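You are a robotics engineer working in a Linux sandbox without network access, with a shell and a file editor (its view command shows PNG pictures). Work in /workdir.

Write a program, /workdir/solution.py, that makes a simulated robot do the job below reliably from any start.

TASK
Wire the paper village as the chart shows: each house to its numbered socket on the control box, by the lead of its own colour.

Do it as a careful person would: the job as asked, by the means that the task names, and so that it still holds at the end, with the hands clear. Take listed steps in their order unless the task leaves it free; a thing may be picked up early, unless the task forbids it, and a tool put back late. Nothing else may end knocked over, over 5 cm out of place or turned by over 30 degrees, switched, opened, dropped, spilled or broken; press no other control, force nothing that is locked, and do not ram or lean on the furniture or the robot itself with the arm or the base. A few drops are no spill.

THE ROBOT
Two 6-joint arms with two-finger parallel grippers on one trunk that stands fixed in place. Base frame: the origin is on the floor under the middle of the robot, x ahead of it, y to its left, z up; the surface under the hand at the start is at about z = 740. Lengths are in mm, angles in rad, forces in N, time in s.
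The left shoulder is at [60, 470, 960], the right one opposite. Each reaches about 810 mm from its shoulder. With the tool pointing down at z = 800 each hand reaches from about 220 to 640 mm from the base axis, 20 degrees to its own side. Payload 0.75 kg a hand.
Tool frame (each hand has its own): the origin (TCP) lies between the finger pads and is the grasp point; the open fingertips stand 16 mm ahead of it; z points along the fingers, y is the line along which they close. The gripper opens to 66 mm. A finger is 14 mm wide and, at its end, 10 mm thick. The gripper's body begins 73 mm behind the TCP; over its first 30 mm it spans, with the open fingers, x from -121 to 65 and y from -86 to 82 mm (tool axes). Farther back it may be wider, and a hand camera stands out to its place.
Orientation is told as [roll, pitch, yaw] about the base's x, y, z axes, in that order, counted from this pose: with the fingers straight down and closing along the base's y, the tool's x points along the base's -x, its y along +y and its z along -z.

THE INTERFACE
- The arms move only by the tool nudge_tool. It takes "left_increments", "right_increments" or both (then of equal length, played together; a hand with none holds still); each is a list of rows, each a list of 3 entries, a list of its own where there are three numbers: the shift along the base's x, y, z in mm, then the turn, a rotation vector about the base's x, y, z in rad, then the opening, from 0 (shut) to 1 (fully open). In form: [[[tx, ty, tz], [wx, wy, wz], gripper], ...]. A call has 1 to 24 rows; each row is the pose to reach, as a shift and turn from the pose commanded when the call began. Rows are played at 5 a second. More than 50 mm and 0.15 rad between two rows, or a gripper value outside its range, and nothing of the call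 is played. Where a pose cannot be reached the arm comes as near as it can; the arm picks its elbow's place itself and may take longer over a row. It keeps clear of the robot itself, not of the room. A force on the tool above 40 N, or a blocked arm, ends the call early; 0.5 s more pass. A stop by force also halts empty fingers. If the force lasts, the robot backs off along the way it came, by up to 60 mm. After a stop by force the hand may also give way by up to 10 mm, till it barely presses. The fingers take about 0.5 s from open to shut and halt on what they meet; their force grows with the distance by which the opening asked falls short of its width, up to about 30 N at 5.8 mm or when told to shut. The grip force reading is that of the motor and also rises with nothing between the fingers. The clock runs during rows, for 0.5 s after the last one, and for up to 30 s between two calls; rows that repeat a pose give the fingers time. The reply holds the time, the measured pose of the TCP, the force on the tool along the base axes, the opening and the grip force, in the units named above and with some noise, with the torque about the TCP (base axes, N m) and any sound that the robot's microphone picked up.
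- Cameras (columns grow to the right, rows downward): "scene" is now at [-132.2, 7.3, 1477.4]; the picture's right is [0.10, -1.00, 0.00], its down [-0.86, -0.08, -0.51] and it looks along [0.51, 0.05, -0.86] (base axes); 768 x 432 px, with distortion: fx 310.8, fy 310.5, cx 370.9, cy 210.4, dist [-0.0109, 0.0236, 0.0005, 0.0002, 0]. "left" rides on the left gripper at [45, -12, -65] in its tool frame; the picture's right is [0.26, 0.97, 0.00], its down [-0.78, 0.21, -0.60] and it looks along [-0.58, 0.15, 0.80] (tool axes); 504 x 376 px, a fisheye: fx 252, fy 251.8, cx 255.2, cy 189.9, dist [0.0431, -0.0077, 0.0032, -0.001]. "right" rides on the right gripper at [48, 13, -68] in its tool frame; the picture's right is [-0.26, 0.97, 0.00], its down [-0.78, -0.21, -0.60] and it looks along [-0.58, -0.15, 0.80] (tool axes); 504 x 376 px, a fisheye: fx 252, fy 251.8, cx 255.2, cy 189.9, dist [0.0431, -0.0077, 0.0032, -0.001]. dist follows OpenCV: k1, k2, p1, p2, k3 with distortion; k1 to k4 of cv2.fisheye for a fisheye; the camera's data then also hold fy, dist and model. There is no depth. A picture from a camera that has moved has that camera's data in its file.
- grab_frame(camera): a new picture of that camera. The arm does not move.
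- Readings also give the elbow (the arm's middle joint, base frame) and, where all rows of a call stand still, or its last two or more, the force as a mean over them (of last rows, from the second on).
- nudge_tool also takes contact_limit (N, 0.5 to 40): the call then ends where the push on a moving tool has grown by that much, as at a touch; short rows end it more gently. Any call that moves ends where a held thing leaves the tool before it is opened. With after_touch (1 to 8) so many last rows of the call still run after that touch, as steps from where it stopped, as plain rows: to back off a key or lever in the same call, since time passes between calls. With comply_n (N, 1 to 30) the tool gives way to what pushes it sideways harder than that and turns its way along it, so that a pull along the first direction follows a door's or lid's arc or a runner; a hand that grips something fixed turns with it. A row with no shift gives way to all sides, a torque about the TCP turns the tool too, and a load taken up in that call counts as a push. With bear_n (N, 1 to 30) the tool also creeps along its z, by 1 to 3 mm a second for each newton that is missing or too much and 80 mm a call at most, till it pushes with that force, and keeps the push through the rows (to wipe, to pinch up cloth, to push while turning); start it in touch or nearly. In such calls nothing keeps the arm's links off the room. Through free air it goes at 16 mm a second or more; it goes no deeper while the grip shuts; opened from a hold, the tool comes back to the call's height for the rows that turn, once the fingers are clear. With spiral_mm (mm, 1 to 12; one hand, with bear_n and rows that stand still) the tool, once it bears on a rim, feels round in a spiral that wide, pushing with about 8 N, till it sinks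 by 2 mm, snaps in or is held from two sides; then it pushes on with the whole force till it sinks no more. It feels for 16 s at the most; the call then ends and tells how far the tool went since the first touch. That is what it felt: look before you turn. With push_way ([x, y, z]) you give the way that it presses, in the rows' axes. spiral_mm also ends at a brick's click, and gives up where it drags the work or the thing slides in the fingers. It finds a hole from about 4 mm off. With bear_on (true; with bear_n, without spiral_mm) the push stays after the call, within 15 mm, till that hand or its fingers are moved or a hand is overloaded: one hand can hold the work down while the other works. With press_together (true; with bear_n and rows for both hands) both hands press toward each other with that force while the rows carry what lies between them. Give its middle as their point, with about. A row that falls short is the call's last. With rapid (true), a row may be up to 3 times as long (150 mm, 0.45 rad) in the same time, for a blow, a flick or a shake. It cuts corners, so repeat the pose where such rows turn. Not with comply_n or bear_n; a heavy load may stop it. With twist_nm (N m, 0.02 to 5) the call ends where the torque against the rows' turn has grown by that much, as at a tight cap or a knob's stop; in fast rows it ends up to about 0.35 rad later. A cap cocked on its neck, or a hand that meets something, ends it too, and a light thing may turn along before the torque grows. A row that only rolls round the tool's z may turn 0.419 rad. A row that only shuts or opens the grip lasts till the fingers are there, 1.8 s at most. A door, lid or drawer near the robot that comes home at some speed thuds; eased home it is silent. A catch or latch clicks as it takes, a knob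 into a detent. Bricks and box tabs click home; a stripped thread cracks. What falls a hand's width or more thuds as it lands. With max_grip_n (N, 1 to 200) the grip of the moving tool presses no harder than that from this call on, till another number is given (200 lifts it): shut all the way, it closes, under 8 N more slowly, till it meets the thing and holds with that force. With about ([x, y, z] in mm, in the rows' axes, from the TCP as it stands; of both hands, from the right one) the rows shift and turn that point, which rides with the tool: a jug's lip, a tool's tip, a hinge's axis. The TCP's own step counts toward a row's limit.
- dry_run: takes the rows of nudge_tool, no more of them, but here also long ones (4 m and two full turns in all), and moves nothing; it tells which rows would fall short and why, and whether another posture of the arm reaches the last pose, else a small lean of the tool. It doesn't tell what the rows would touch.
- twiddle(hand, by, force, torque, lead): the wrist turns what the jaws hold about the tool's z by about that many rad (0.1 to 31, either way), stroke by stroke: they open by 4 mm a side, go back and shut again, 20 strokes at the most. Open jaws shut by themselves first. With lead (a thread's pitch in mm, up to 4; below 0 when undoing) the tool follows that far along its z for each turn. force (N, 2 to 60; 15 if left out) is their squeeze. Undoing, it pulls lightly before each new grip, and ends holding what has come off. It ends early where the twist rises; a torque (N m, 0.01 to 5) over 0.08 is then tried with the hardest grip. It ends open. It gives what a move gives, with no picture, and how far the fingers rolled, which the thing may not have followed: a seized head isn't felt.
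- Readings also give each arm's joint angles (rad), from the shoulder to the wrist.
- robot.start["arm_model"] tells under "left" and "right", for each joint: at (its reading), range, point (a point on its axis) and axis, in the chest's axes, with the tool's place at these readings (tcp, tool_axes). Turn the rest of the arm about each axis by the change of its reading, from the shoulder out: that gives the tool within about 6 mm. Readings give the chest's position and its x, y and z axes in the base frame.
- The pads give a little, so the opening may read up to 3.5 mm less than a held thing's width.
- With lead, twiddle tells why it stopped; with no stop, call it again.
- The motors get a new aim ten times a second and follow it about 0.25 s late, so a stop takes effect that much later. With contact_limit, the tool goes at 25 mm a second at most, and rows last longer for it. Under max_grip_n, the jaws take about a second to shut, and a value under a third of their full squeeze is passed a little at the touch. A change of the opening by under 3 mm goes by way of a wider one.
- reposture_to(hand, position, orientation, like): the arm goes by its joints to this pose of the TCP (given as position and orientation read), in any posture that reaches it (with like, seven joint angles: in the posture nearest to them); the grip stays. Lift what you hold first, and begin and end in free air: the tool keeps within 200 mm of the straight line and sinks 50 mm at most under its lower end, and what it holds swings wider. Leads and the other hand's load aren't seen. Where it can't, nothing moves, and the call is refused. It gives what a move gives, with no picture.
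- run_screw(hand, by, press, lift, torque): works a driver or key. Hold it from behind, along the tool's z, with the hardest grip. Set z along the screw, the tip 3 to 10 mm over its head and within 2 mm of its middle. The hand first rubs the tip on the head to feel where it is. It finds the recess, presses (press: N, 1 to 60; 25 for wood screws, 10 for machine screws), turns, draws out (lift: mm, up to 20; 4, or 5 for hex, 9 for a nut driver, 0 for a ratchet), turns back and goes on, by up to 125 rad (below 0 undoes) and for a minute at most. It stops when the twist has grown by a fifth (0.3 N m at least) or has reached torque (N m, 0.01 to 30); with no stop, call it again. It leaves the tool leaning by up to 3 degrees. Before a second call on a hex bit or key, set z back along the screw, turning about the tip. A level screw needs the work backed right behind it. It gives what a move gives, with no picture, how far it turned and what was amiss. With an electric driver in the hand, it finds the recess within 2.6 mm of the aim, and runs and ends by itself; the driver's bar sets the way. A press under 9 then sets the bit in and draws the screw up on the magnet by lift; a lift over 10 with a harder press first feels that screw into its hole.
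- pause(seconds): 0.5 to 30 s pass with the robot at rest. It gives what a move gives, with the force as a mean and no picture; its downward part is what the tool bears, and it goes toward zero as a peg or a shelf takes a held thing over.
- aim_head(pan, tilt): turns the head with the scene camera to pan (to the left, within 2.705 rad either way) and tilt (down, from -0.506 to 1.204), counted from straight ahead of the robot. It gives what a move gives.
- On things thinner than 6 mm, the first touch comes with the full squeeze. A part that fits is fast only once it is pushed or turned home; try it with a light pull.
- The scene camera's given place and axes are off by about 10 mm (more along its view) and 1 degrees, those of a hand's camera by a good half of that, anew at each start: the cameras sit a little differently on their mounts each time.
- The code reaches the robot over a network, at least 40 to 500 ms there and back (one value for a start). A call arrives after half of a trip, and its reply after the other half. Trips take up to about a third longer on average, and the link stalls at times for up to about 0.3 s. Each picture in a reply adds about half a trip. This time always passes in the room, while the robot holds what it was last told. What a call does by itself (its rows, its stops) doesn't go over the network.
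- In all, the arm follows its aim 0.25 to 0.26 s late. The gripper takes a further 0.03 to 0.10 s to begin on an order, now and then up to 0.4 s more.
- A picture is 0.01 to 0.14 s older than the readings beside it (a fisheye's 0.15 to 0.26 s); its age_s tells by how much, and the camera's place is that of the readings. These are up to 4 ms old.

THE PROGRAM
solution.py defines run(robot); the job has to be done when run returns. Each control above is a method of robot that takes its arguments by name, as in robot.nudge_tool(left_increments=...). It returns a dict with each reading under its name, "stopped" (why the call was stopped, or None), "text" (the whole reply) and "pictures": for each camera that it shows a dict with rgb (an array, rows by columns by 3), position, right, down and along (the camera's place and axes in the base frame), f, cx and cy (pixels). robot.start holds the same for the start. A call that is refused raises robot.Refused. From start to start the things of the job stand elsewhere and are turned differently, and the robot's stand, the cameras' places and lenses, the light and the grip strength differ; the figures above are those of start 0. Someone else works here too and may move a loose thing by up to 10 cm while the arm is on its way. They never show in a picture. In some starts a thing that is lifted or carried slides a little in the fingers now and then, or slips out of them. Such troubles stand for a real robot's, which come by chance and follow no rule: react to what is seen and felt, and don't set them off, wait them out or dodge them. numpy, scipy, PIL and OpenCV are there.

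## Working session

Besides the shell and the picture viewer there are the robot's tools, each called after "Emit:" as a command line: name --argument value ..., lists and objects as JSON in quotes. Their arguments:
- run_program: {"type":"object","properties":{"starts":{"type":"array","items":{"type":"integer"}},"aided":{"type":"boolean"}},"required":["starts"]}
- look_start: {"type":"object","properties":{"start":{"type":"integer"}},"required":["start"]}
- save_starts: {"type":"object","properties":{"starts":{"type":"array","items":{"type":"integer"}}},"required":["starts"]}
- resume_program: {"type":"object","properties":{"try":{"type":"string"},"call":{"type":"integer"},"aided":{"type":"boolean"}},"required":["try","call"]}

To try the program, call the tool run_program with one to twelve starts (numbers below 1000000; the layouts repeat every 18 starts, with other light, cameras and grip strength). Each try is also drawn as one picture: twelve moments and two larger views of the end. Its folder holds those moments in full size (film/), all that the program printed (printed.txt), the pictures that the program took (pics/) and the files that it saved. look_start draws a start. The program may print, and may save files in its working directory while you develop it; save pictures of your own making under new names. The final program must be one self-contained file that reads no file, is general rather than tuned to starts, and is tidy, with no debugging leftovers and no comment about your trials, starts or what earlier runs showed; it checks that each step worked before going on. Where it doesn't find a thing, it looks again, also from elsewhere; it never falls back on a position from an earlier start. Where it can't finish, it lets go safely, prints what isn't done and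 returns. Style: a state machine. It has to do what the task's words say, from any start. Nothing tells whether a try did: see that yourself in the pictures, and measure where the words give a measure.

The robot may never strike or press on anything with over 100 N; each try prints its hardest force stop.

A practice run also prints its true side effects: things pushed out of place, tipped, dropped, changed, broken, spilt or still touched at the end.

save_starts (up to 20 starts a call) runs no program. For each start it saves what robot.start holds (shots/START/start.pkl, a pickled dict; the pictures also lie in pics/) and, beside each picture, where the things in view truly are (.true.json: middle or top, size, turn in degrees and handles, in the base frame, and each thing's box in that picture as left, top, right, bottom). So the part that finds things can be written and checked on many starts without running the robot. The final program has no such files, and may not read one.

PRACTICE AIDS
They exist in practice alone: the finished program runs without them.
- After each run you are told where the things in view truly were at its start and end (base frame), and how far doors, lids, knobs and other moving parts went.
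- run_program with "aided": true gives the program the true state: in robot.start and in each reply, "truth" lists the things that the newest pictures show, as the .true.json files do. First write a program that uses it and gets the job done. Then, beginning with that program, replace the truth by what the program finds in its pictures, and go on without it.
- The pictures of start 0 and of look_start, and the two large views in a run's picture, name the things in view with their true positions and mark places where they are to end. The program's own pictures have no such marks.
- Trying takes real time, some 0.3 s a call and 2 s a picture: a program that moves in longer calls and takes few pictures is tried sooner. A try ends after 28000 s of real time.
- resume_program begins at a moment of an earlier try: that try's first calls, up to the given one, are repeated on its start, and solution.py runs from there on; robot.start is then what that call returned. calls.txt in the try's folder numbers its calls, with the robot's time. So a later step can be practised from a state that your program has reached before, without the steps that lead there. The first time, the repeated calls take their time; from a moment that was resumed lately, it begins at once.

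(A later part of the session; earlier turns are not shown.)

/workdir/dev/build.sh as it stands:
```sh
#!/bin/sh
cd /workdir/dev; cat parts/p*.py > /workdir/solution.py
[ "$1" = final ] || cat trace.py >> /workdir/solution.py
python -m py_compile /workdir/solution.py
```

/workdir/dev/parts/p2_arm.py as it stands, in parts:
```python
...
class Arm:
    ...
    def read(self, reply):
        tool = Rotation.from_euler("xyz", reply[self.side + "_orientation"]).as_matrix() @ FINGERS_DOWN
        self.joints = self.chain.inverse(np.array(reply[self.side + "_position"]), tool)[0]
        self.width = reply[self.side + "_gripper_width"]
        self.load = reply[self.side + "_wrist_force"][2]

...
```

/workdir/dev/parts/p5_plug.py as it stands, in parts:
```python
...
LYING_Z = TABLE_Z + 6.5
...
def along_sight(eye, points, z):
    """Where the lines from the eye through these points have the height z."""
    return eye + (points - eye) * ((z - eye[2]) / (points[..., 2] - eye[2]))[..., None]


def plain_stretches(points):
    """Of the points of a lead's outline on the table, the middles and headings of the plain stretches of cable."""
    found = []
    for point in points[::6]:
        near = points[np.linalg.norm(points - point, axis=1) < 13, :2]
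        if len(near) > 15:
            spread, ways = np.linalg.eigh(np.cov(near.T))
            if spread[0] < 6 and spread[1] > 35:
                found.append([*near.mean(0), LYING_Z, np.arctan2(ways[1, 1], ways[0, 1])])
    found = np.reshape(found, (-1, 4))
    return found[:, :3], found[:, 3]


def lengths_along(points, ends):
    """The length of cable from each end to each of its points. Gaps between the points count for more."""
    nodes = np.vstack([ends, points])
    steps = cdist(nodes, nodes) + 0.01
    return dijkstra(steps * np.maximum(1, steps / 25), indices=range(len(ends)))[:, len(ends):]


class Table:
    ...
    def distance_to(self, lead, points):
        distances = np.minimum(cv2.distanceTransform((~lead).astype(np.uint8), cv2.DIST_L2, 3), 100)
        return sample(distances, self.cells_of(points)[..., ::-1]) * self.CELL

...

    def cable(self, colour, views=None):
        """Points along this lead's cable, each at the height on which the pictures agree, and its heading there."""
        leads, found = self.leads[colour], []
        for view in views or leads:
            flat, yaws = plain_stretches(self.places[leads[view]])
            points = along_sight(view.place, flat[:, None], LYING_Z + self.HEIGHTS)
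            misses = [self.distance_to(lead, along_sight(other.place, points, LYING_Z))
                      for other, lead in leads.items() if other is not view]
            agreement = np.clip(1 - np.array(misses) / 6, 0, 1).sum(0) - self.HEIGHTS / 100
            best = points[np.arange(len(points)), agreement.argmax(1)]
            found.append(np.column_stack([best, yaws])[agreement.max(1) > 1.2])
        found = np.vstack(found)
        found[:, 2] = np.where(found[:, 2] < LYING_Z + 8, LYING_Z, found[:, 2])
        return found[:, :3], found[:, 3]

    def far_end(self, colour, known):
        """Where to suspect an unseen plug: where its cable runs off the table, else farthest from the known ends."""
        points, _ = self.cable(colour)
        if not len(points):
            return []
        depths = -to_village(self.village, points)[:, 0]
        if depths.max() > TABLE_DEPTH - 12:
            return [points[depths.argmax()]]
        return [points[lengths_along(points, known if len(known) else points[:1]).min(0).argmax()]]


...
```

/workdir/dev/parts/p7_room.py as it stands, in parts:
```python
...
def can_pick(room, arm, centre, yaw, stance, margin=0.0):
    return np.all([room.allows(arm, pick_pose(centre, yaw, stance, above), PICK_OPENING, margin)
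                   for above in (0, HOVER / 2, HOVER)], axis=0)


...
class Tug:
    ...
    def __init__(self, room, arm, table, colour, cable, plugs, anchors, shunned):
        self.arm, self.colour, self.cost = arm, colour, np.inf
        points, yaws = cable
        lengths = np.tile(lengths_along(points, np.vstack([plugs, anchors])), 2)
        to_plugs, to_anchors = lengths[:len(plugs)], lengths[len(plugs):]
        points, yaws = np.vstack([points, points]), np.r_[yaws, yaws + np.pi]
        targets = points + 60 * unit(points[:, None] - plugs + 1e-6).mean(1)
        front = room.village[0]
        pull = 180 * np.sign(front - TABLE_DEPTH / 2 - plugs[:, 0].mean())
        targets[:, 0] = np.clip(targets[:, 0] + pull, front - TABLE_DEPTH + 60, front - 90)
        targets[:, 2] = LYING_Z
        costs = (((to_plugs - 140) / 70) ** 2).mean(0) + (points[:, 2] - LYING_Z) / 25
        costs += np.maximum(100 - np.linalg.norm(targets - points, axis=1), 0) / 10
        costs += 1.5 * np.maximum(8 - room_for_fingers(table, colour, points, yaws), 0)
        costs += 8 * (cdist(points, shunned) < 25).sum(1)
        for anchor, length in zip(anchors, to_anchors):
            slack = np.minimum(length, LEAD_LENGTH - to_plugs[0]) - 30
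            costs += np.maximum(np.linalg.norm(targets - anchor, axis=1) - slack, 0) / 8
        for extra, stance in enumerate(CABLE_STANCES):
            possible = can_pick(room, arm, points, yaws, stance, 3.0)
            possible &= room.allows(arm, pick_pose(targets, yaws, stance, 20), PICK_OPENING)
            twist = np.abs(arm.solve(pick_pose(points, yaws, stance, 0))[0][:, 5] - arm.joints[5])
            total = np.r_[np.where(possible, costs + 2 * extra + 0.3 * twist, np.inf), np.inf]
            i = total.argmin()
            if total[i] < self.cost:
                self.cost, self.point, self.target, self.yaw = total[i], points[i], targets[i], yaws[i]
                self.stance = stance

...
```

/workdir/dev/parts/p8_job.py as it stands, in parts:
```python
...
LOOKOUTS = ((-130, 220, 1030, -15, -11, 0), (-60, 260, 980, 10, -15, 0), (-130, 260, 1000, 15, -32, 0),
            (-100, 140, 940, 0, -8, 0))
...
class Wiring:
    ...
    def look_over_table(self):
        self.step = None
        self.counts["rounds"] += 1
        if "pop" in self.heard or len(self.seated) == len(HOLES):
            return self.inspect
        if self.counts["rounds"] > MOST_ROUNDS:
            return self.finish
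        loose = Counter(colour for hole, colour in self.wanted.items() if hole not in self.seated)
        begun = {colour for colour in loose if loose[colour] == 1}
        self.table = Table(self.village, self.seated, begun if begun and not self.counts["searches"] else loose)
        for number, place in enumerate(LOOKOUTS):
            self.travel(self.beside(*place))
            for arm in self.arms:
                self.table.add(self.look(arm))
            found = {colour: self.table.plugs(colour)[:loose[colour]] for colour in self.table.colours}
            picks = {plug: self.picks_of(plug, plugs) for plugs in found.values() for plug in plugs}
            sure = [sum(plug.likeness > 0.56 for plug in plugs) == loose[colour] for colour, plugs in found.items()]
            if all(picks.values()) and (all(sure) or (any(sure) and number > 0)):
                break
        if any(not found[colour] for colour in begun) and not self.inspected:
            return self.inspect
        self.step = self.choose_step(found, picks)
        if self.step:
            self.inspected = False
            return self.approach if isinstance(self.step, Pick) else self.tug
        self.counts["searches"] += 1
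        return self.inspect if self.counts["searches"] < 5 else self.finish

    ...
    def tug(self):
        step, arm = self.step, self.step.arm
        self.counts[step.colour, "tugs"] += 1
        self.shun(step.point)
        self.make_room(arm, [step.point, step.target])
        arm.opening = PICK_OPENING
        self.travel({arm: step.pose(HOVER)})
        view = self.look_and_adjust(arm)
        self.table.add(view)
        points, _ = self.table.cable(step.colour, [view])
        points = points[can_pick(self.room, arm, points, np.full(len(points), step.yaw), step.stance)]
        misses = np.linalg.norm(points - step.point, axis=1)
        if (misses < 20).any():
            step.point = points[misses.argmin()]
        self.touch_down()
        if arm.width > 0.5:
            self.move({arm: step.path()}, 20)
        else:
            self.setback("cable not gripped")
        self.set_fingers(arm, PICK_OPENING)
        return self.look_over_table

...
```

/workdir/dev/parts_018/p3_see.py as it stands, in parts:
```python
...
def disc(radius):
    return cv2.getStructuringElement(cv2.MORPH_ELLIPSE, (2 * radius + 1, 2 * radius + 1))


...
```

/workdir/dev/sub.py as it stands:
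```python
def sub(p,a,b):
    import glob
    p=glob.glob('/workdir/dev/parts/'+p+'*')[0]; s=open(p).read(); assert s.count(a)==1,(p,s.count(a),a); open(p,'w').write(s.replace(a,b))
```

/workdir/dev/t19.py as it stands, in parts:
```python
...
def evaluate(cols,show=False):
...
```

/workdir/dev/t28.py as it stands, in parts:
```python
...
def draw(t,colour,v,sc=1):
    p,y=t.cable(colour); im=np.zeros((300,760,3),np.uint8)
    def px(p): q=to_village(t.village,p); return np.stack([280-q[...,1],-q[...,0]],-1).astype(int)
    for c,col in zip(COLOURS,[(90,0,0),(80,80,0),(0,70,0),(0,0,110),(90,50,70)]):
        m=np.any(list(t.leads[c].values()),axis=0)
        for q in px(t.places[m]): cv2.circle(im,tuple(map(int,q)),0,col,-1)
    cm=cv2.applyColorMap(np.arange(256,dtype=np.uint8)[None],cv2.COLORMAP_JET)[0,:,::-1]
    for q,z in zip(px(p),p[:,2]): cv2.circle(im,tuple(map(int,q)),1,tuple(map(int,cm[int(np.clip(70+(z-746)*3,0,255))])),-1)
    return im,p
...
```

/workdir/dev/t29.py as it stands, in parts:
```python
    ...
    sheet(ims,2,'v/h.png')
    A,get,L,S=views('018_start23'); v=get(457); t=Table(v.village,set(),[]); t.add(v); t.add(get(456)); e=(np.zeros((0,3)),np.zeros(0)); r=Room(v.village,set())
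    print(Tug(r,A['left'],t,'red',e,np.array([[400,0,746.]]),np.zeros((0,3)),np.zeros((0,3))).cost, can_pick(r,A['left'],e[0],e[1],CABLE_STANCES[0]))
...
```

View /workdir/dev/v/h.png

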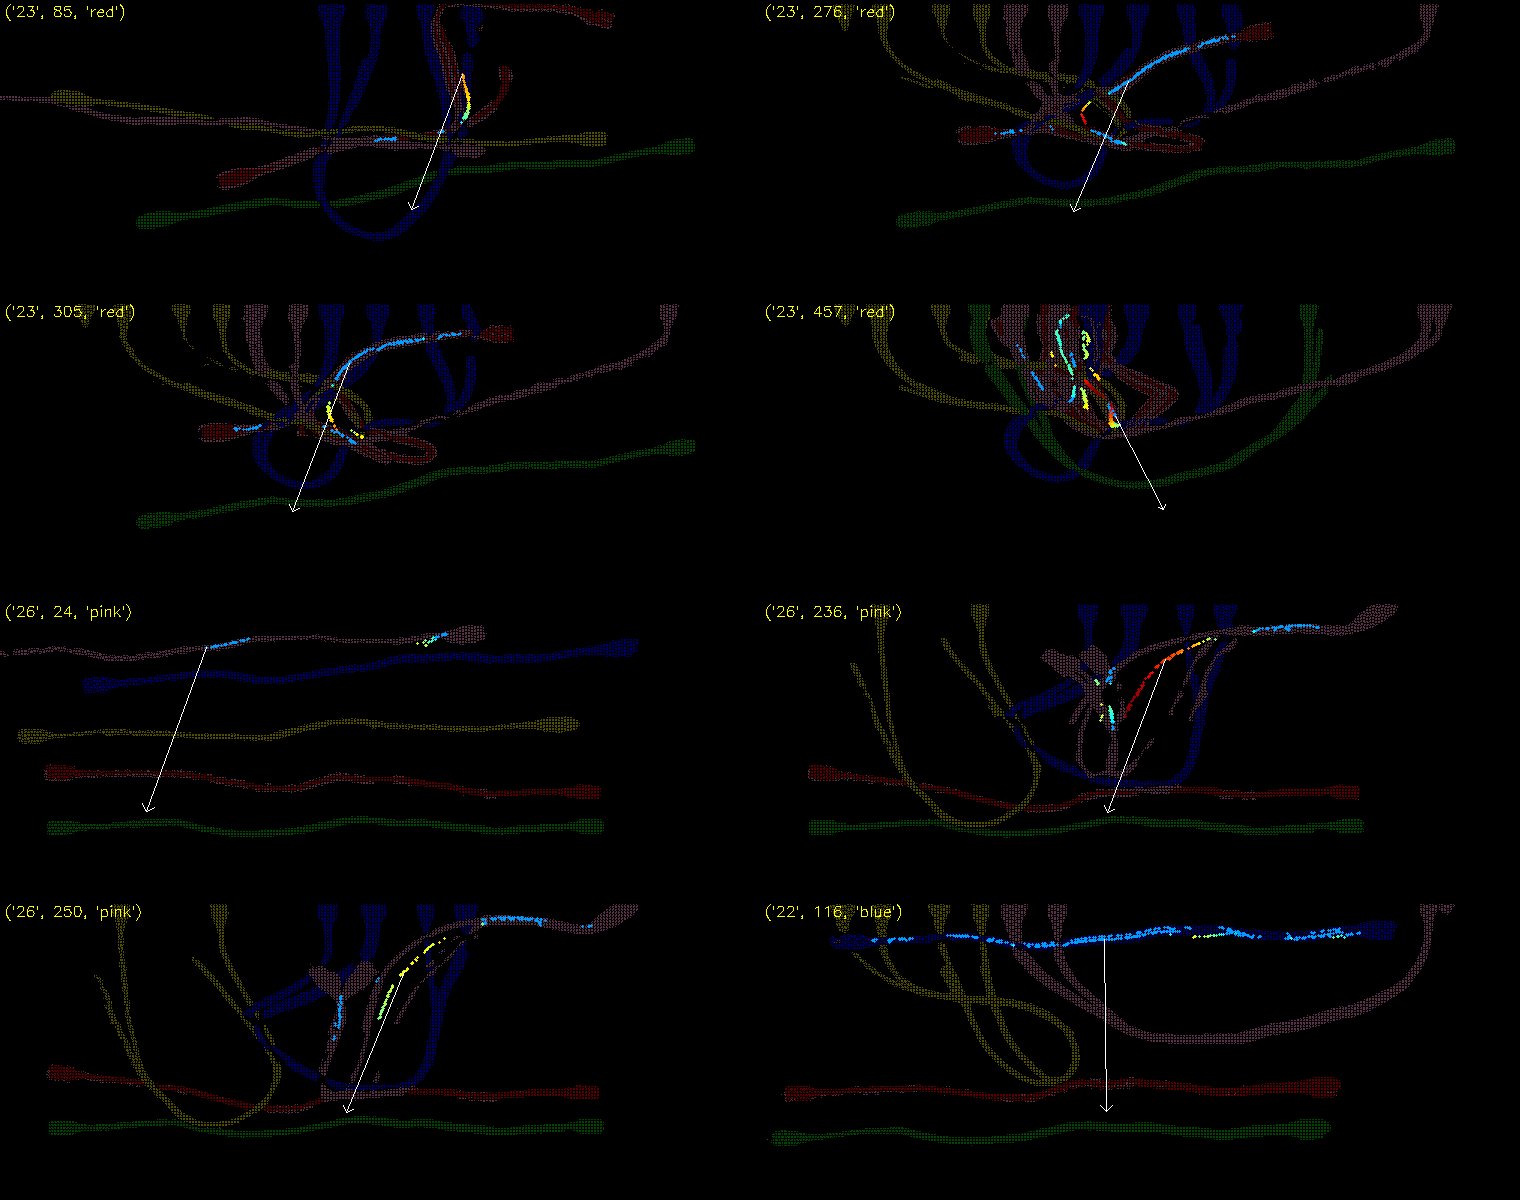

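```bash
cd /workdir/dev; python - <<'E'
from sub import sub
sub('p5','if len(near) > 15:','if len(near) > 11:')
sub('p5','steps * np.maximum(1, steps / 25)','steps * np.clip(steps / 25, 1, 3.5)')
s=open('parts/p5_plug.py').read()
a=s.index('    def cable(self'); b=s.index('    def far_end(')
s=s[:a]+'''    def cable(self, colour, views=None):
        """Points along this lead's cable, its heading at each, and the doubt left in each.

        A point is taken to lie on the table unless the other pictures clearly agree on a greater height.
        """
        leads, found = self.leads[colour], []
        for view in views or leads:
            flat, yaws = plain_stretches(self.places[leads[view]])
            points = along_sight(view.place, flat[:, None], LYING_Z + self.HEIGHTS)
            misses = [self.distance_to(lead, along_sight(other.place, points, LYING_Z))
                      for other, lead in leads.items() if other is not view]
            agreement = np.clip(1 - np.array(misses) / 6, 0, 1).sum(0)
            best = np.arange(len(points)), (agreement - np.abs(self.HEIGHTS) / 100 - (self.HEIGHTS > 8)).argmax(1)
            found.append(np.column_stack([points[best], yaws, np.maximum(1.5 - agreement[best], 0)]))
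        found = np.vstack(found)
        found[found[:, 2] <= LYING_Z + 8, 2] = LYING_Z
        return found[:, :3], found[:, 3], found[:, 4]

'''+s[b:]
s=s.replace("        points, _ = self.cable(colour)\n","        points = self.cable(colour)[0]\n")
open('parts/p5_plug.py','w').write(s)
sub('p7','''        points, yaws = cable
''','''        points, yaws, doubts = cable
''')
sub('p7','''(points[:, 2] - LYING_Z) / 25
''','''(points[:, 2] - LYING_Z) / 25 + 5 * np.tile(doubts, 2)
''')
sub('p8','''        points, _ = self.table.cable(step.colour, [view])
        points = points[can_pick(self.room, arm, points, np.full(len(points), step.yaw), step.stance)]
        misses = np.linalg.norm(points - step.point, axis=1)
        if (misses < 20).any():''','''        points, yaws, doubts = self.table.cable(step.colour, [view])
        misses = np.linalg.norm(points - step.point, axis=1) + 4 * doubts
        misses[~can_pick(self.room, arm, points, np.full_like(yaws, step.yaw), step.stance)] = np.inf
        if (misses < 22).any():''')
sub('p8','''        for number, place in enumerate(LOOKOUTS):''','''        for place in LOOKOUTS:''')
sub('p8','''            sure = [sum(plug.likeness > 0.56 for plug in plugs) == loose[colour] for colour, plugs in found.items()]
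            if all(picks.values()) and (all(sure) or (any(sure) and number > 0)):
                break''','''            if sum(plug.likeness > 0.54 and bool(picks[plug]) for plug in picks) == sum(map(loose.get, found)):
                break''')
E
sed -i 's/p,y=t.cable(colour)/p,y,_=t.cable(colour)/' t28.py; sed -i 's/e=(np.zeros((0,3)),np.zeros(0))/e=(np.zeros((0,3)),np.zeros(0),np.zeros(0))/' t29.py; ./build.sh; python t29.py | head -10
```

```text
018_start23 85 4 Tug ('red', 'right', np.float64(19.2)) (array([ 399. , -227.6,  746.5]), array([ 309.4, -178.4,  746.5])) 5.2s
018_start23 276 4 Tug ('red', 'right', np.float64(12.3)) (array([ 436.8, -134.7,  746.5]), array([308.1, -78. , 746.5])) 3.4s
018_start23 305 4 Tug ('red', 'right', np.float64(12.9)) (array([ 455.1, -114.3,  746.5]), array([308. , -55.1, 746.5])) 3.3s
018_start23 457 8 Tug ('red', 'right', np.float64(23.0)) (array([ 395. , -115.1,  746.5]), array([ 308.1, -158.7,  746.5])) 6.1s
018_start26 24 4 Tug ('pink', 'left', np.float64(2.2)) (array([430.5,   1.4, 746.5]), array([261.2,  61.3, 746.5])) 7.1s
018_start26 236 4 Tug ('pink', 'right', np.float64(4.1)) (array([ 412.1, -165.8,  792.5]), array([ 259.3, -108.6,  746.5])) 4.0s
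018_start26 250 4 Tug ('pink', 'right', np.float64(4.1)) (array([ 399.7, -164.6,  774.5]), array([ 259.3, -107.3,  746.5])) 3.8s
018_start25 21 2 Tug ('blue', 'left', np.float64(121.7)) (array([387.4,  62.9, 746.5]), array([259.9, 121.5, 746.5])) 6.5s
018_start22 116 4 Tug ('blue', 'right', np.float64(3.6)) (array([430.3, -59.3, 746.5]), array([259.4, -59.3, 746.5])) 6.9s
inf []
```

View /workdir/dev/v/h.png

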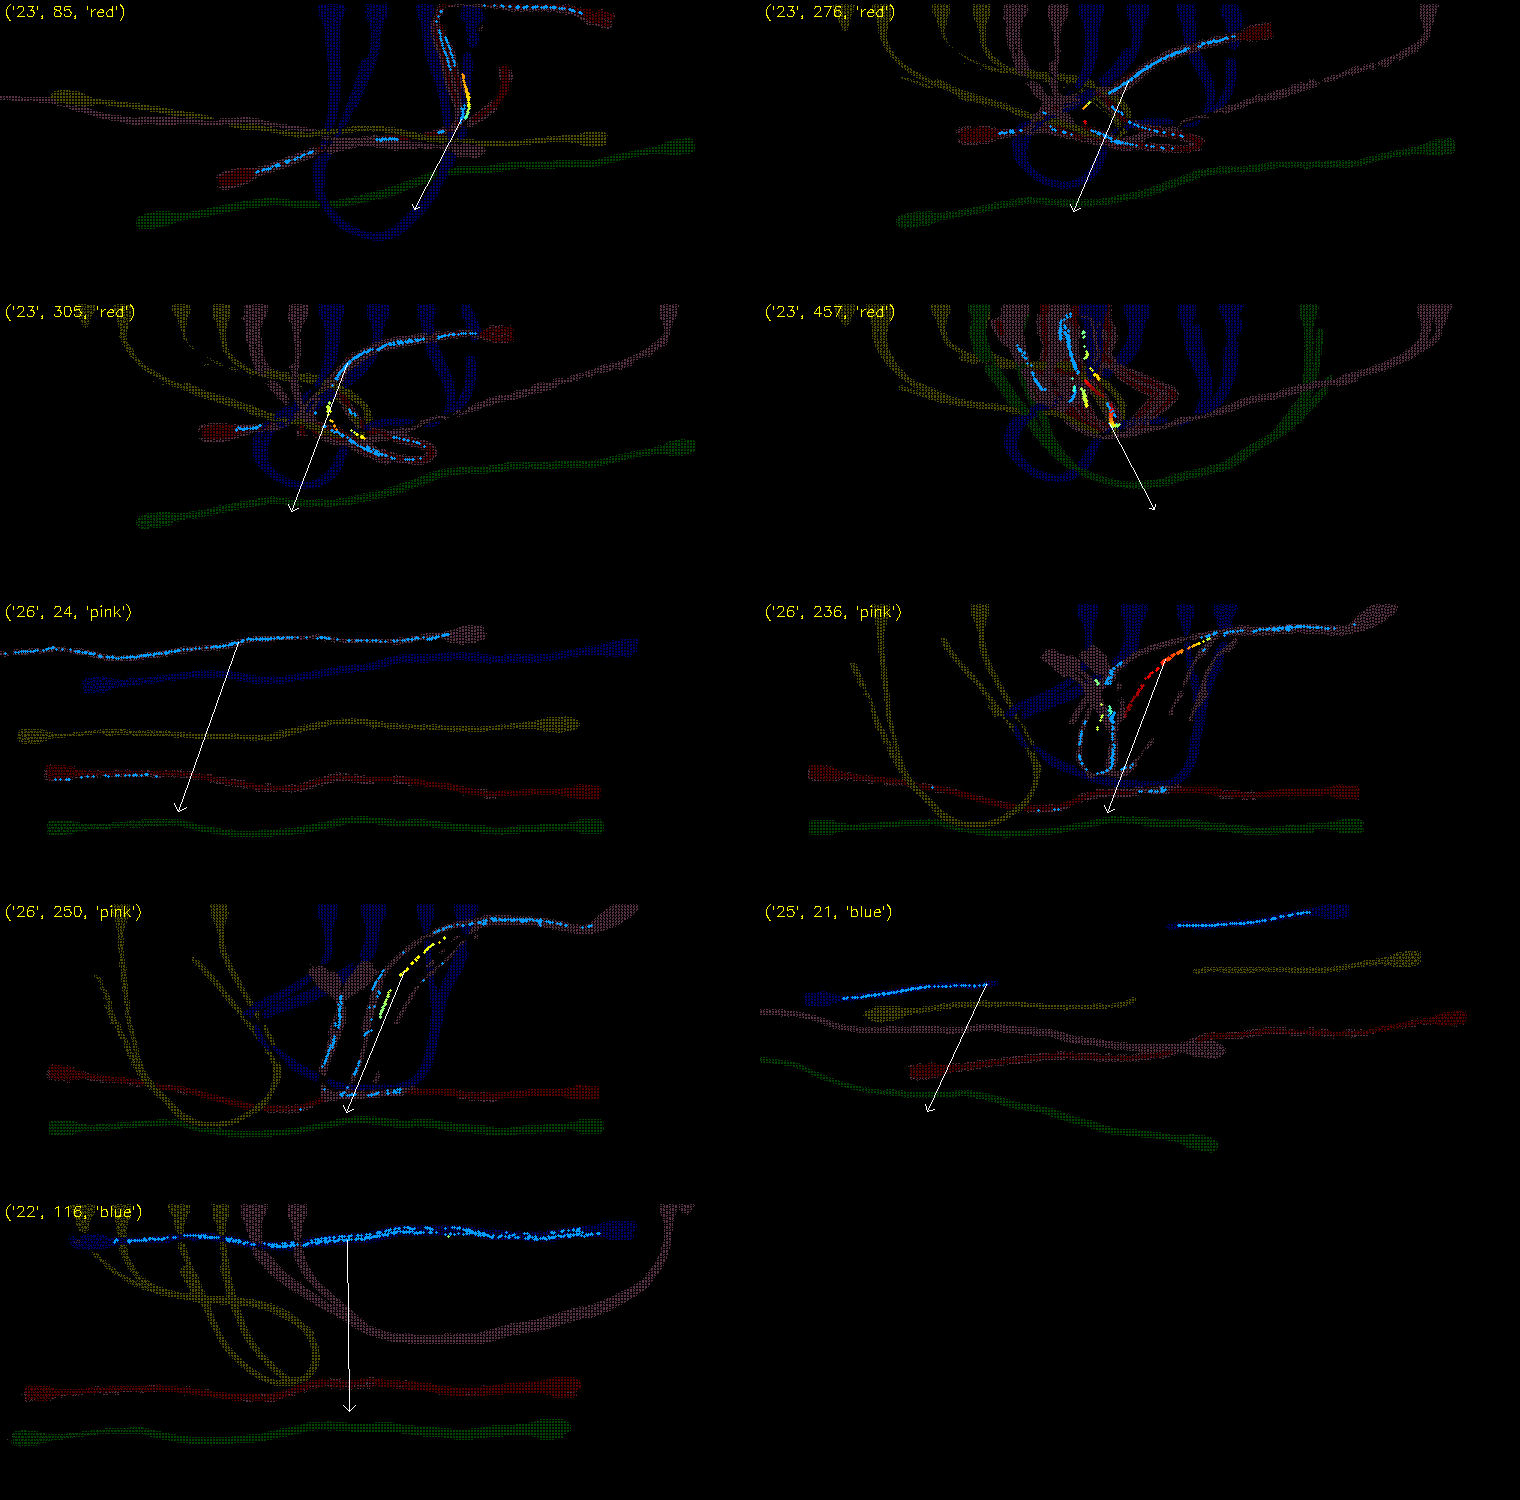

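```bash
cd /workdir/dev; cat t19.py; cat tab.py | head -30
```

```text
from tab import *
import ld
def evaluate(cols,show=False):
    out=[]; ims=[]; miss=[]
    for d in DS:
        v=view(d); T=Table(v.village,v.seated,cols); T.add(v); tr=[t for t in v.truth if t['name'].split()[0] in cols]
        def crop(p,t):
            px=v.pixels(np.array(p,float)).astype(int); im=np.pad(v.rgb.astype(np.uint8),((30,30),(30,30),(0,0)))[px[1]:px[1]+60,px[0]:px[0]+60]
            return label(cv2.resize(im,(150,150),interpolation=cv2.INTER_CUBIC),t)
        for p in T.sightings:
            e=min([p.off_sight(np.array(t['centre'],float)) for t in tr if t['name'].startswith(p.colour)]+[99])
            out.append((e<13,p.likeness))
            if e>=13: ims.append((p.likeness,crop(p.centre,'%s %s %.2f'%(v.name,p.colour[0],p.likeness))))
        for t in tr:
            c=np.array(t['centre'],float); px=v.pixels(c)
            if c[2]<770 and v.shows(c) and not any(t['name'].startswith(p.colour) and p.off_sight(c)<13 for p in T.sightings) and v.rgb[int(px[1]),int(px[0])].max()>70: miss.append(crop(c,'%s %s miss'%(v.name,t['name'][0])))
    o=np.array(out); print(len(o),np.percentile(o[o[:,0]>0,1],[1,5,25,50,90])*100,'false',(o[:,0]==0).sum(),np.sort(o[o[:,0]==0,1])[-6:]*100,'miss',len(miss),flush=True)
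    ims.sort(key=lambda r:-r[0])
    if show: sheet([i[1] for i in ims[:24]]+miss[:48],12,'v/h.png')
if __name__=='__main__':
  for pw,pale in((1,0),(.5,0),(.5,1)):
    def tints(s):
        top=s.rgb.max(2,keepdims=True)
        rgb=s.rgb/s.arm.white**(pw*np.clip((250-top)/30,0,1)); t=tints_of(rgb)
        if pale:
            r,g,b=cv2.split(s.rgb); t['pink']=np.maximum(t['pink'],np.clip(np.minimum(r-235,np.minimum(g-170,b-g+20))/15,0,1))
        return t
    View.tints=cached_property(tints); View.tints.__set_name__(View,'tints')
    evaluate(['pink'],pale)
from ld import *
class Dummy: pass
def view(d):
    v=View.__new__(View); a=v.arm=Dummy(); a.lens=Lens.__new__(Lens); a.lens.__dict__=d['lens']; a.white=d['white']
    v.rgb=d['rgb'].astype(np.float32); v.place,v.axes=d['place'],d['axes']; v.truth=d['truth']; v.village=d['village']; v.seated=d['seated']; v.name='%s %d'%(d['run'][9:],d['i']); return v
DS=pickle.load(open('/workdir/dev/tab.pkl','rb'))
```

```bash
cd /workdir/dev; cat > t30.py <<'E'
from t19 import *
import ld
evaluate(['pink'])
o=ld.tints_of
for f in (0.6,1.0):
  def t2(rgb):
    t=o(rgb); t['pink']=np.maximum(t['pink']-f*cv2.dilate(t['red'],disc(1)),0); return t
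  ld.tints_of=t2
  evaluate(['pink'])
E
time python t30.py
```

```text
268 [46.7 51.4 59.4 62.5 71.4] false 5 [45.5 46.3 46.3 46.3 48.2] miss 6
263 [49.4 51.9 59.3 62.7 70.5] false 3 [45.5 46.3 48.2] miss 8
260 [49.4 51.6 59.4 62.6 70.4] false 3 [45.5 46.3 48.2] miss 8
real	2m23.812s
user	2m27.531s
sys	0m3.414s
```

```bash
cd /workdir/dev; python - <<'E'
from sub import sub
sub('p5','''            flat, yaws = plain_stretches(self.places[leads[view]])
''','''            fringe = ndimage.binary_dilation(self.leads["red"][view], iterations=2) & (colour == "pink")
            flat, yaws = plain_stretches(self.places[leads[view] & ~fringe])
''')
sub('p5','''agree on a greater height.
''','''agree on a greater height.
        The red lead's blurred edge looks pink and is left out.
''')
E
./build.sh; python t29.py | sed -n '5,6p'
```

```text
018_start26 24 4 Tug ('pink', 'left', np.float64(2.2)) (array([430.5,   1.4, 746.5]), array([261.2,  61.3, 746.5])) 4.6s
018_start26 236 4 Tug ('pink', 'right', np.float64(4.2)) (array([ 410.2, -167.3,  792.5]), array([ 259.3, -110.2,  746.5])) 5.8s
```

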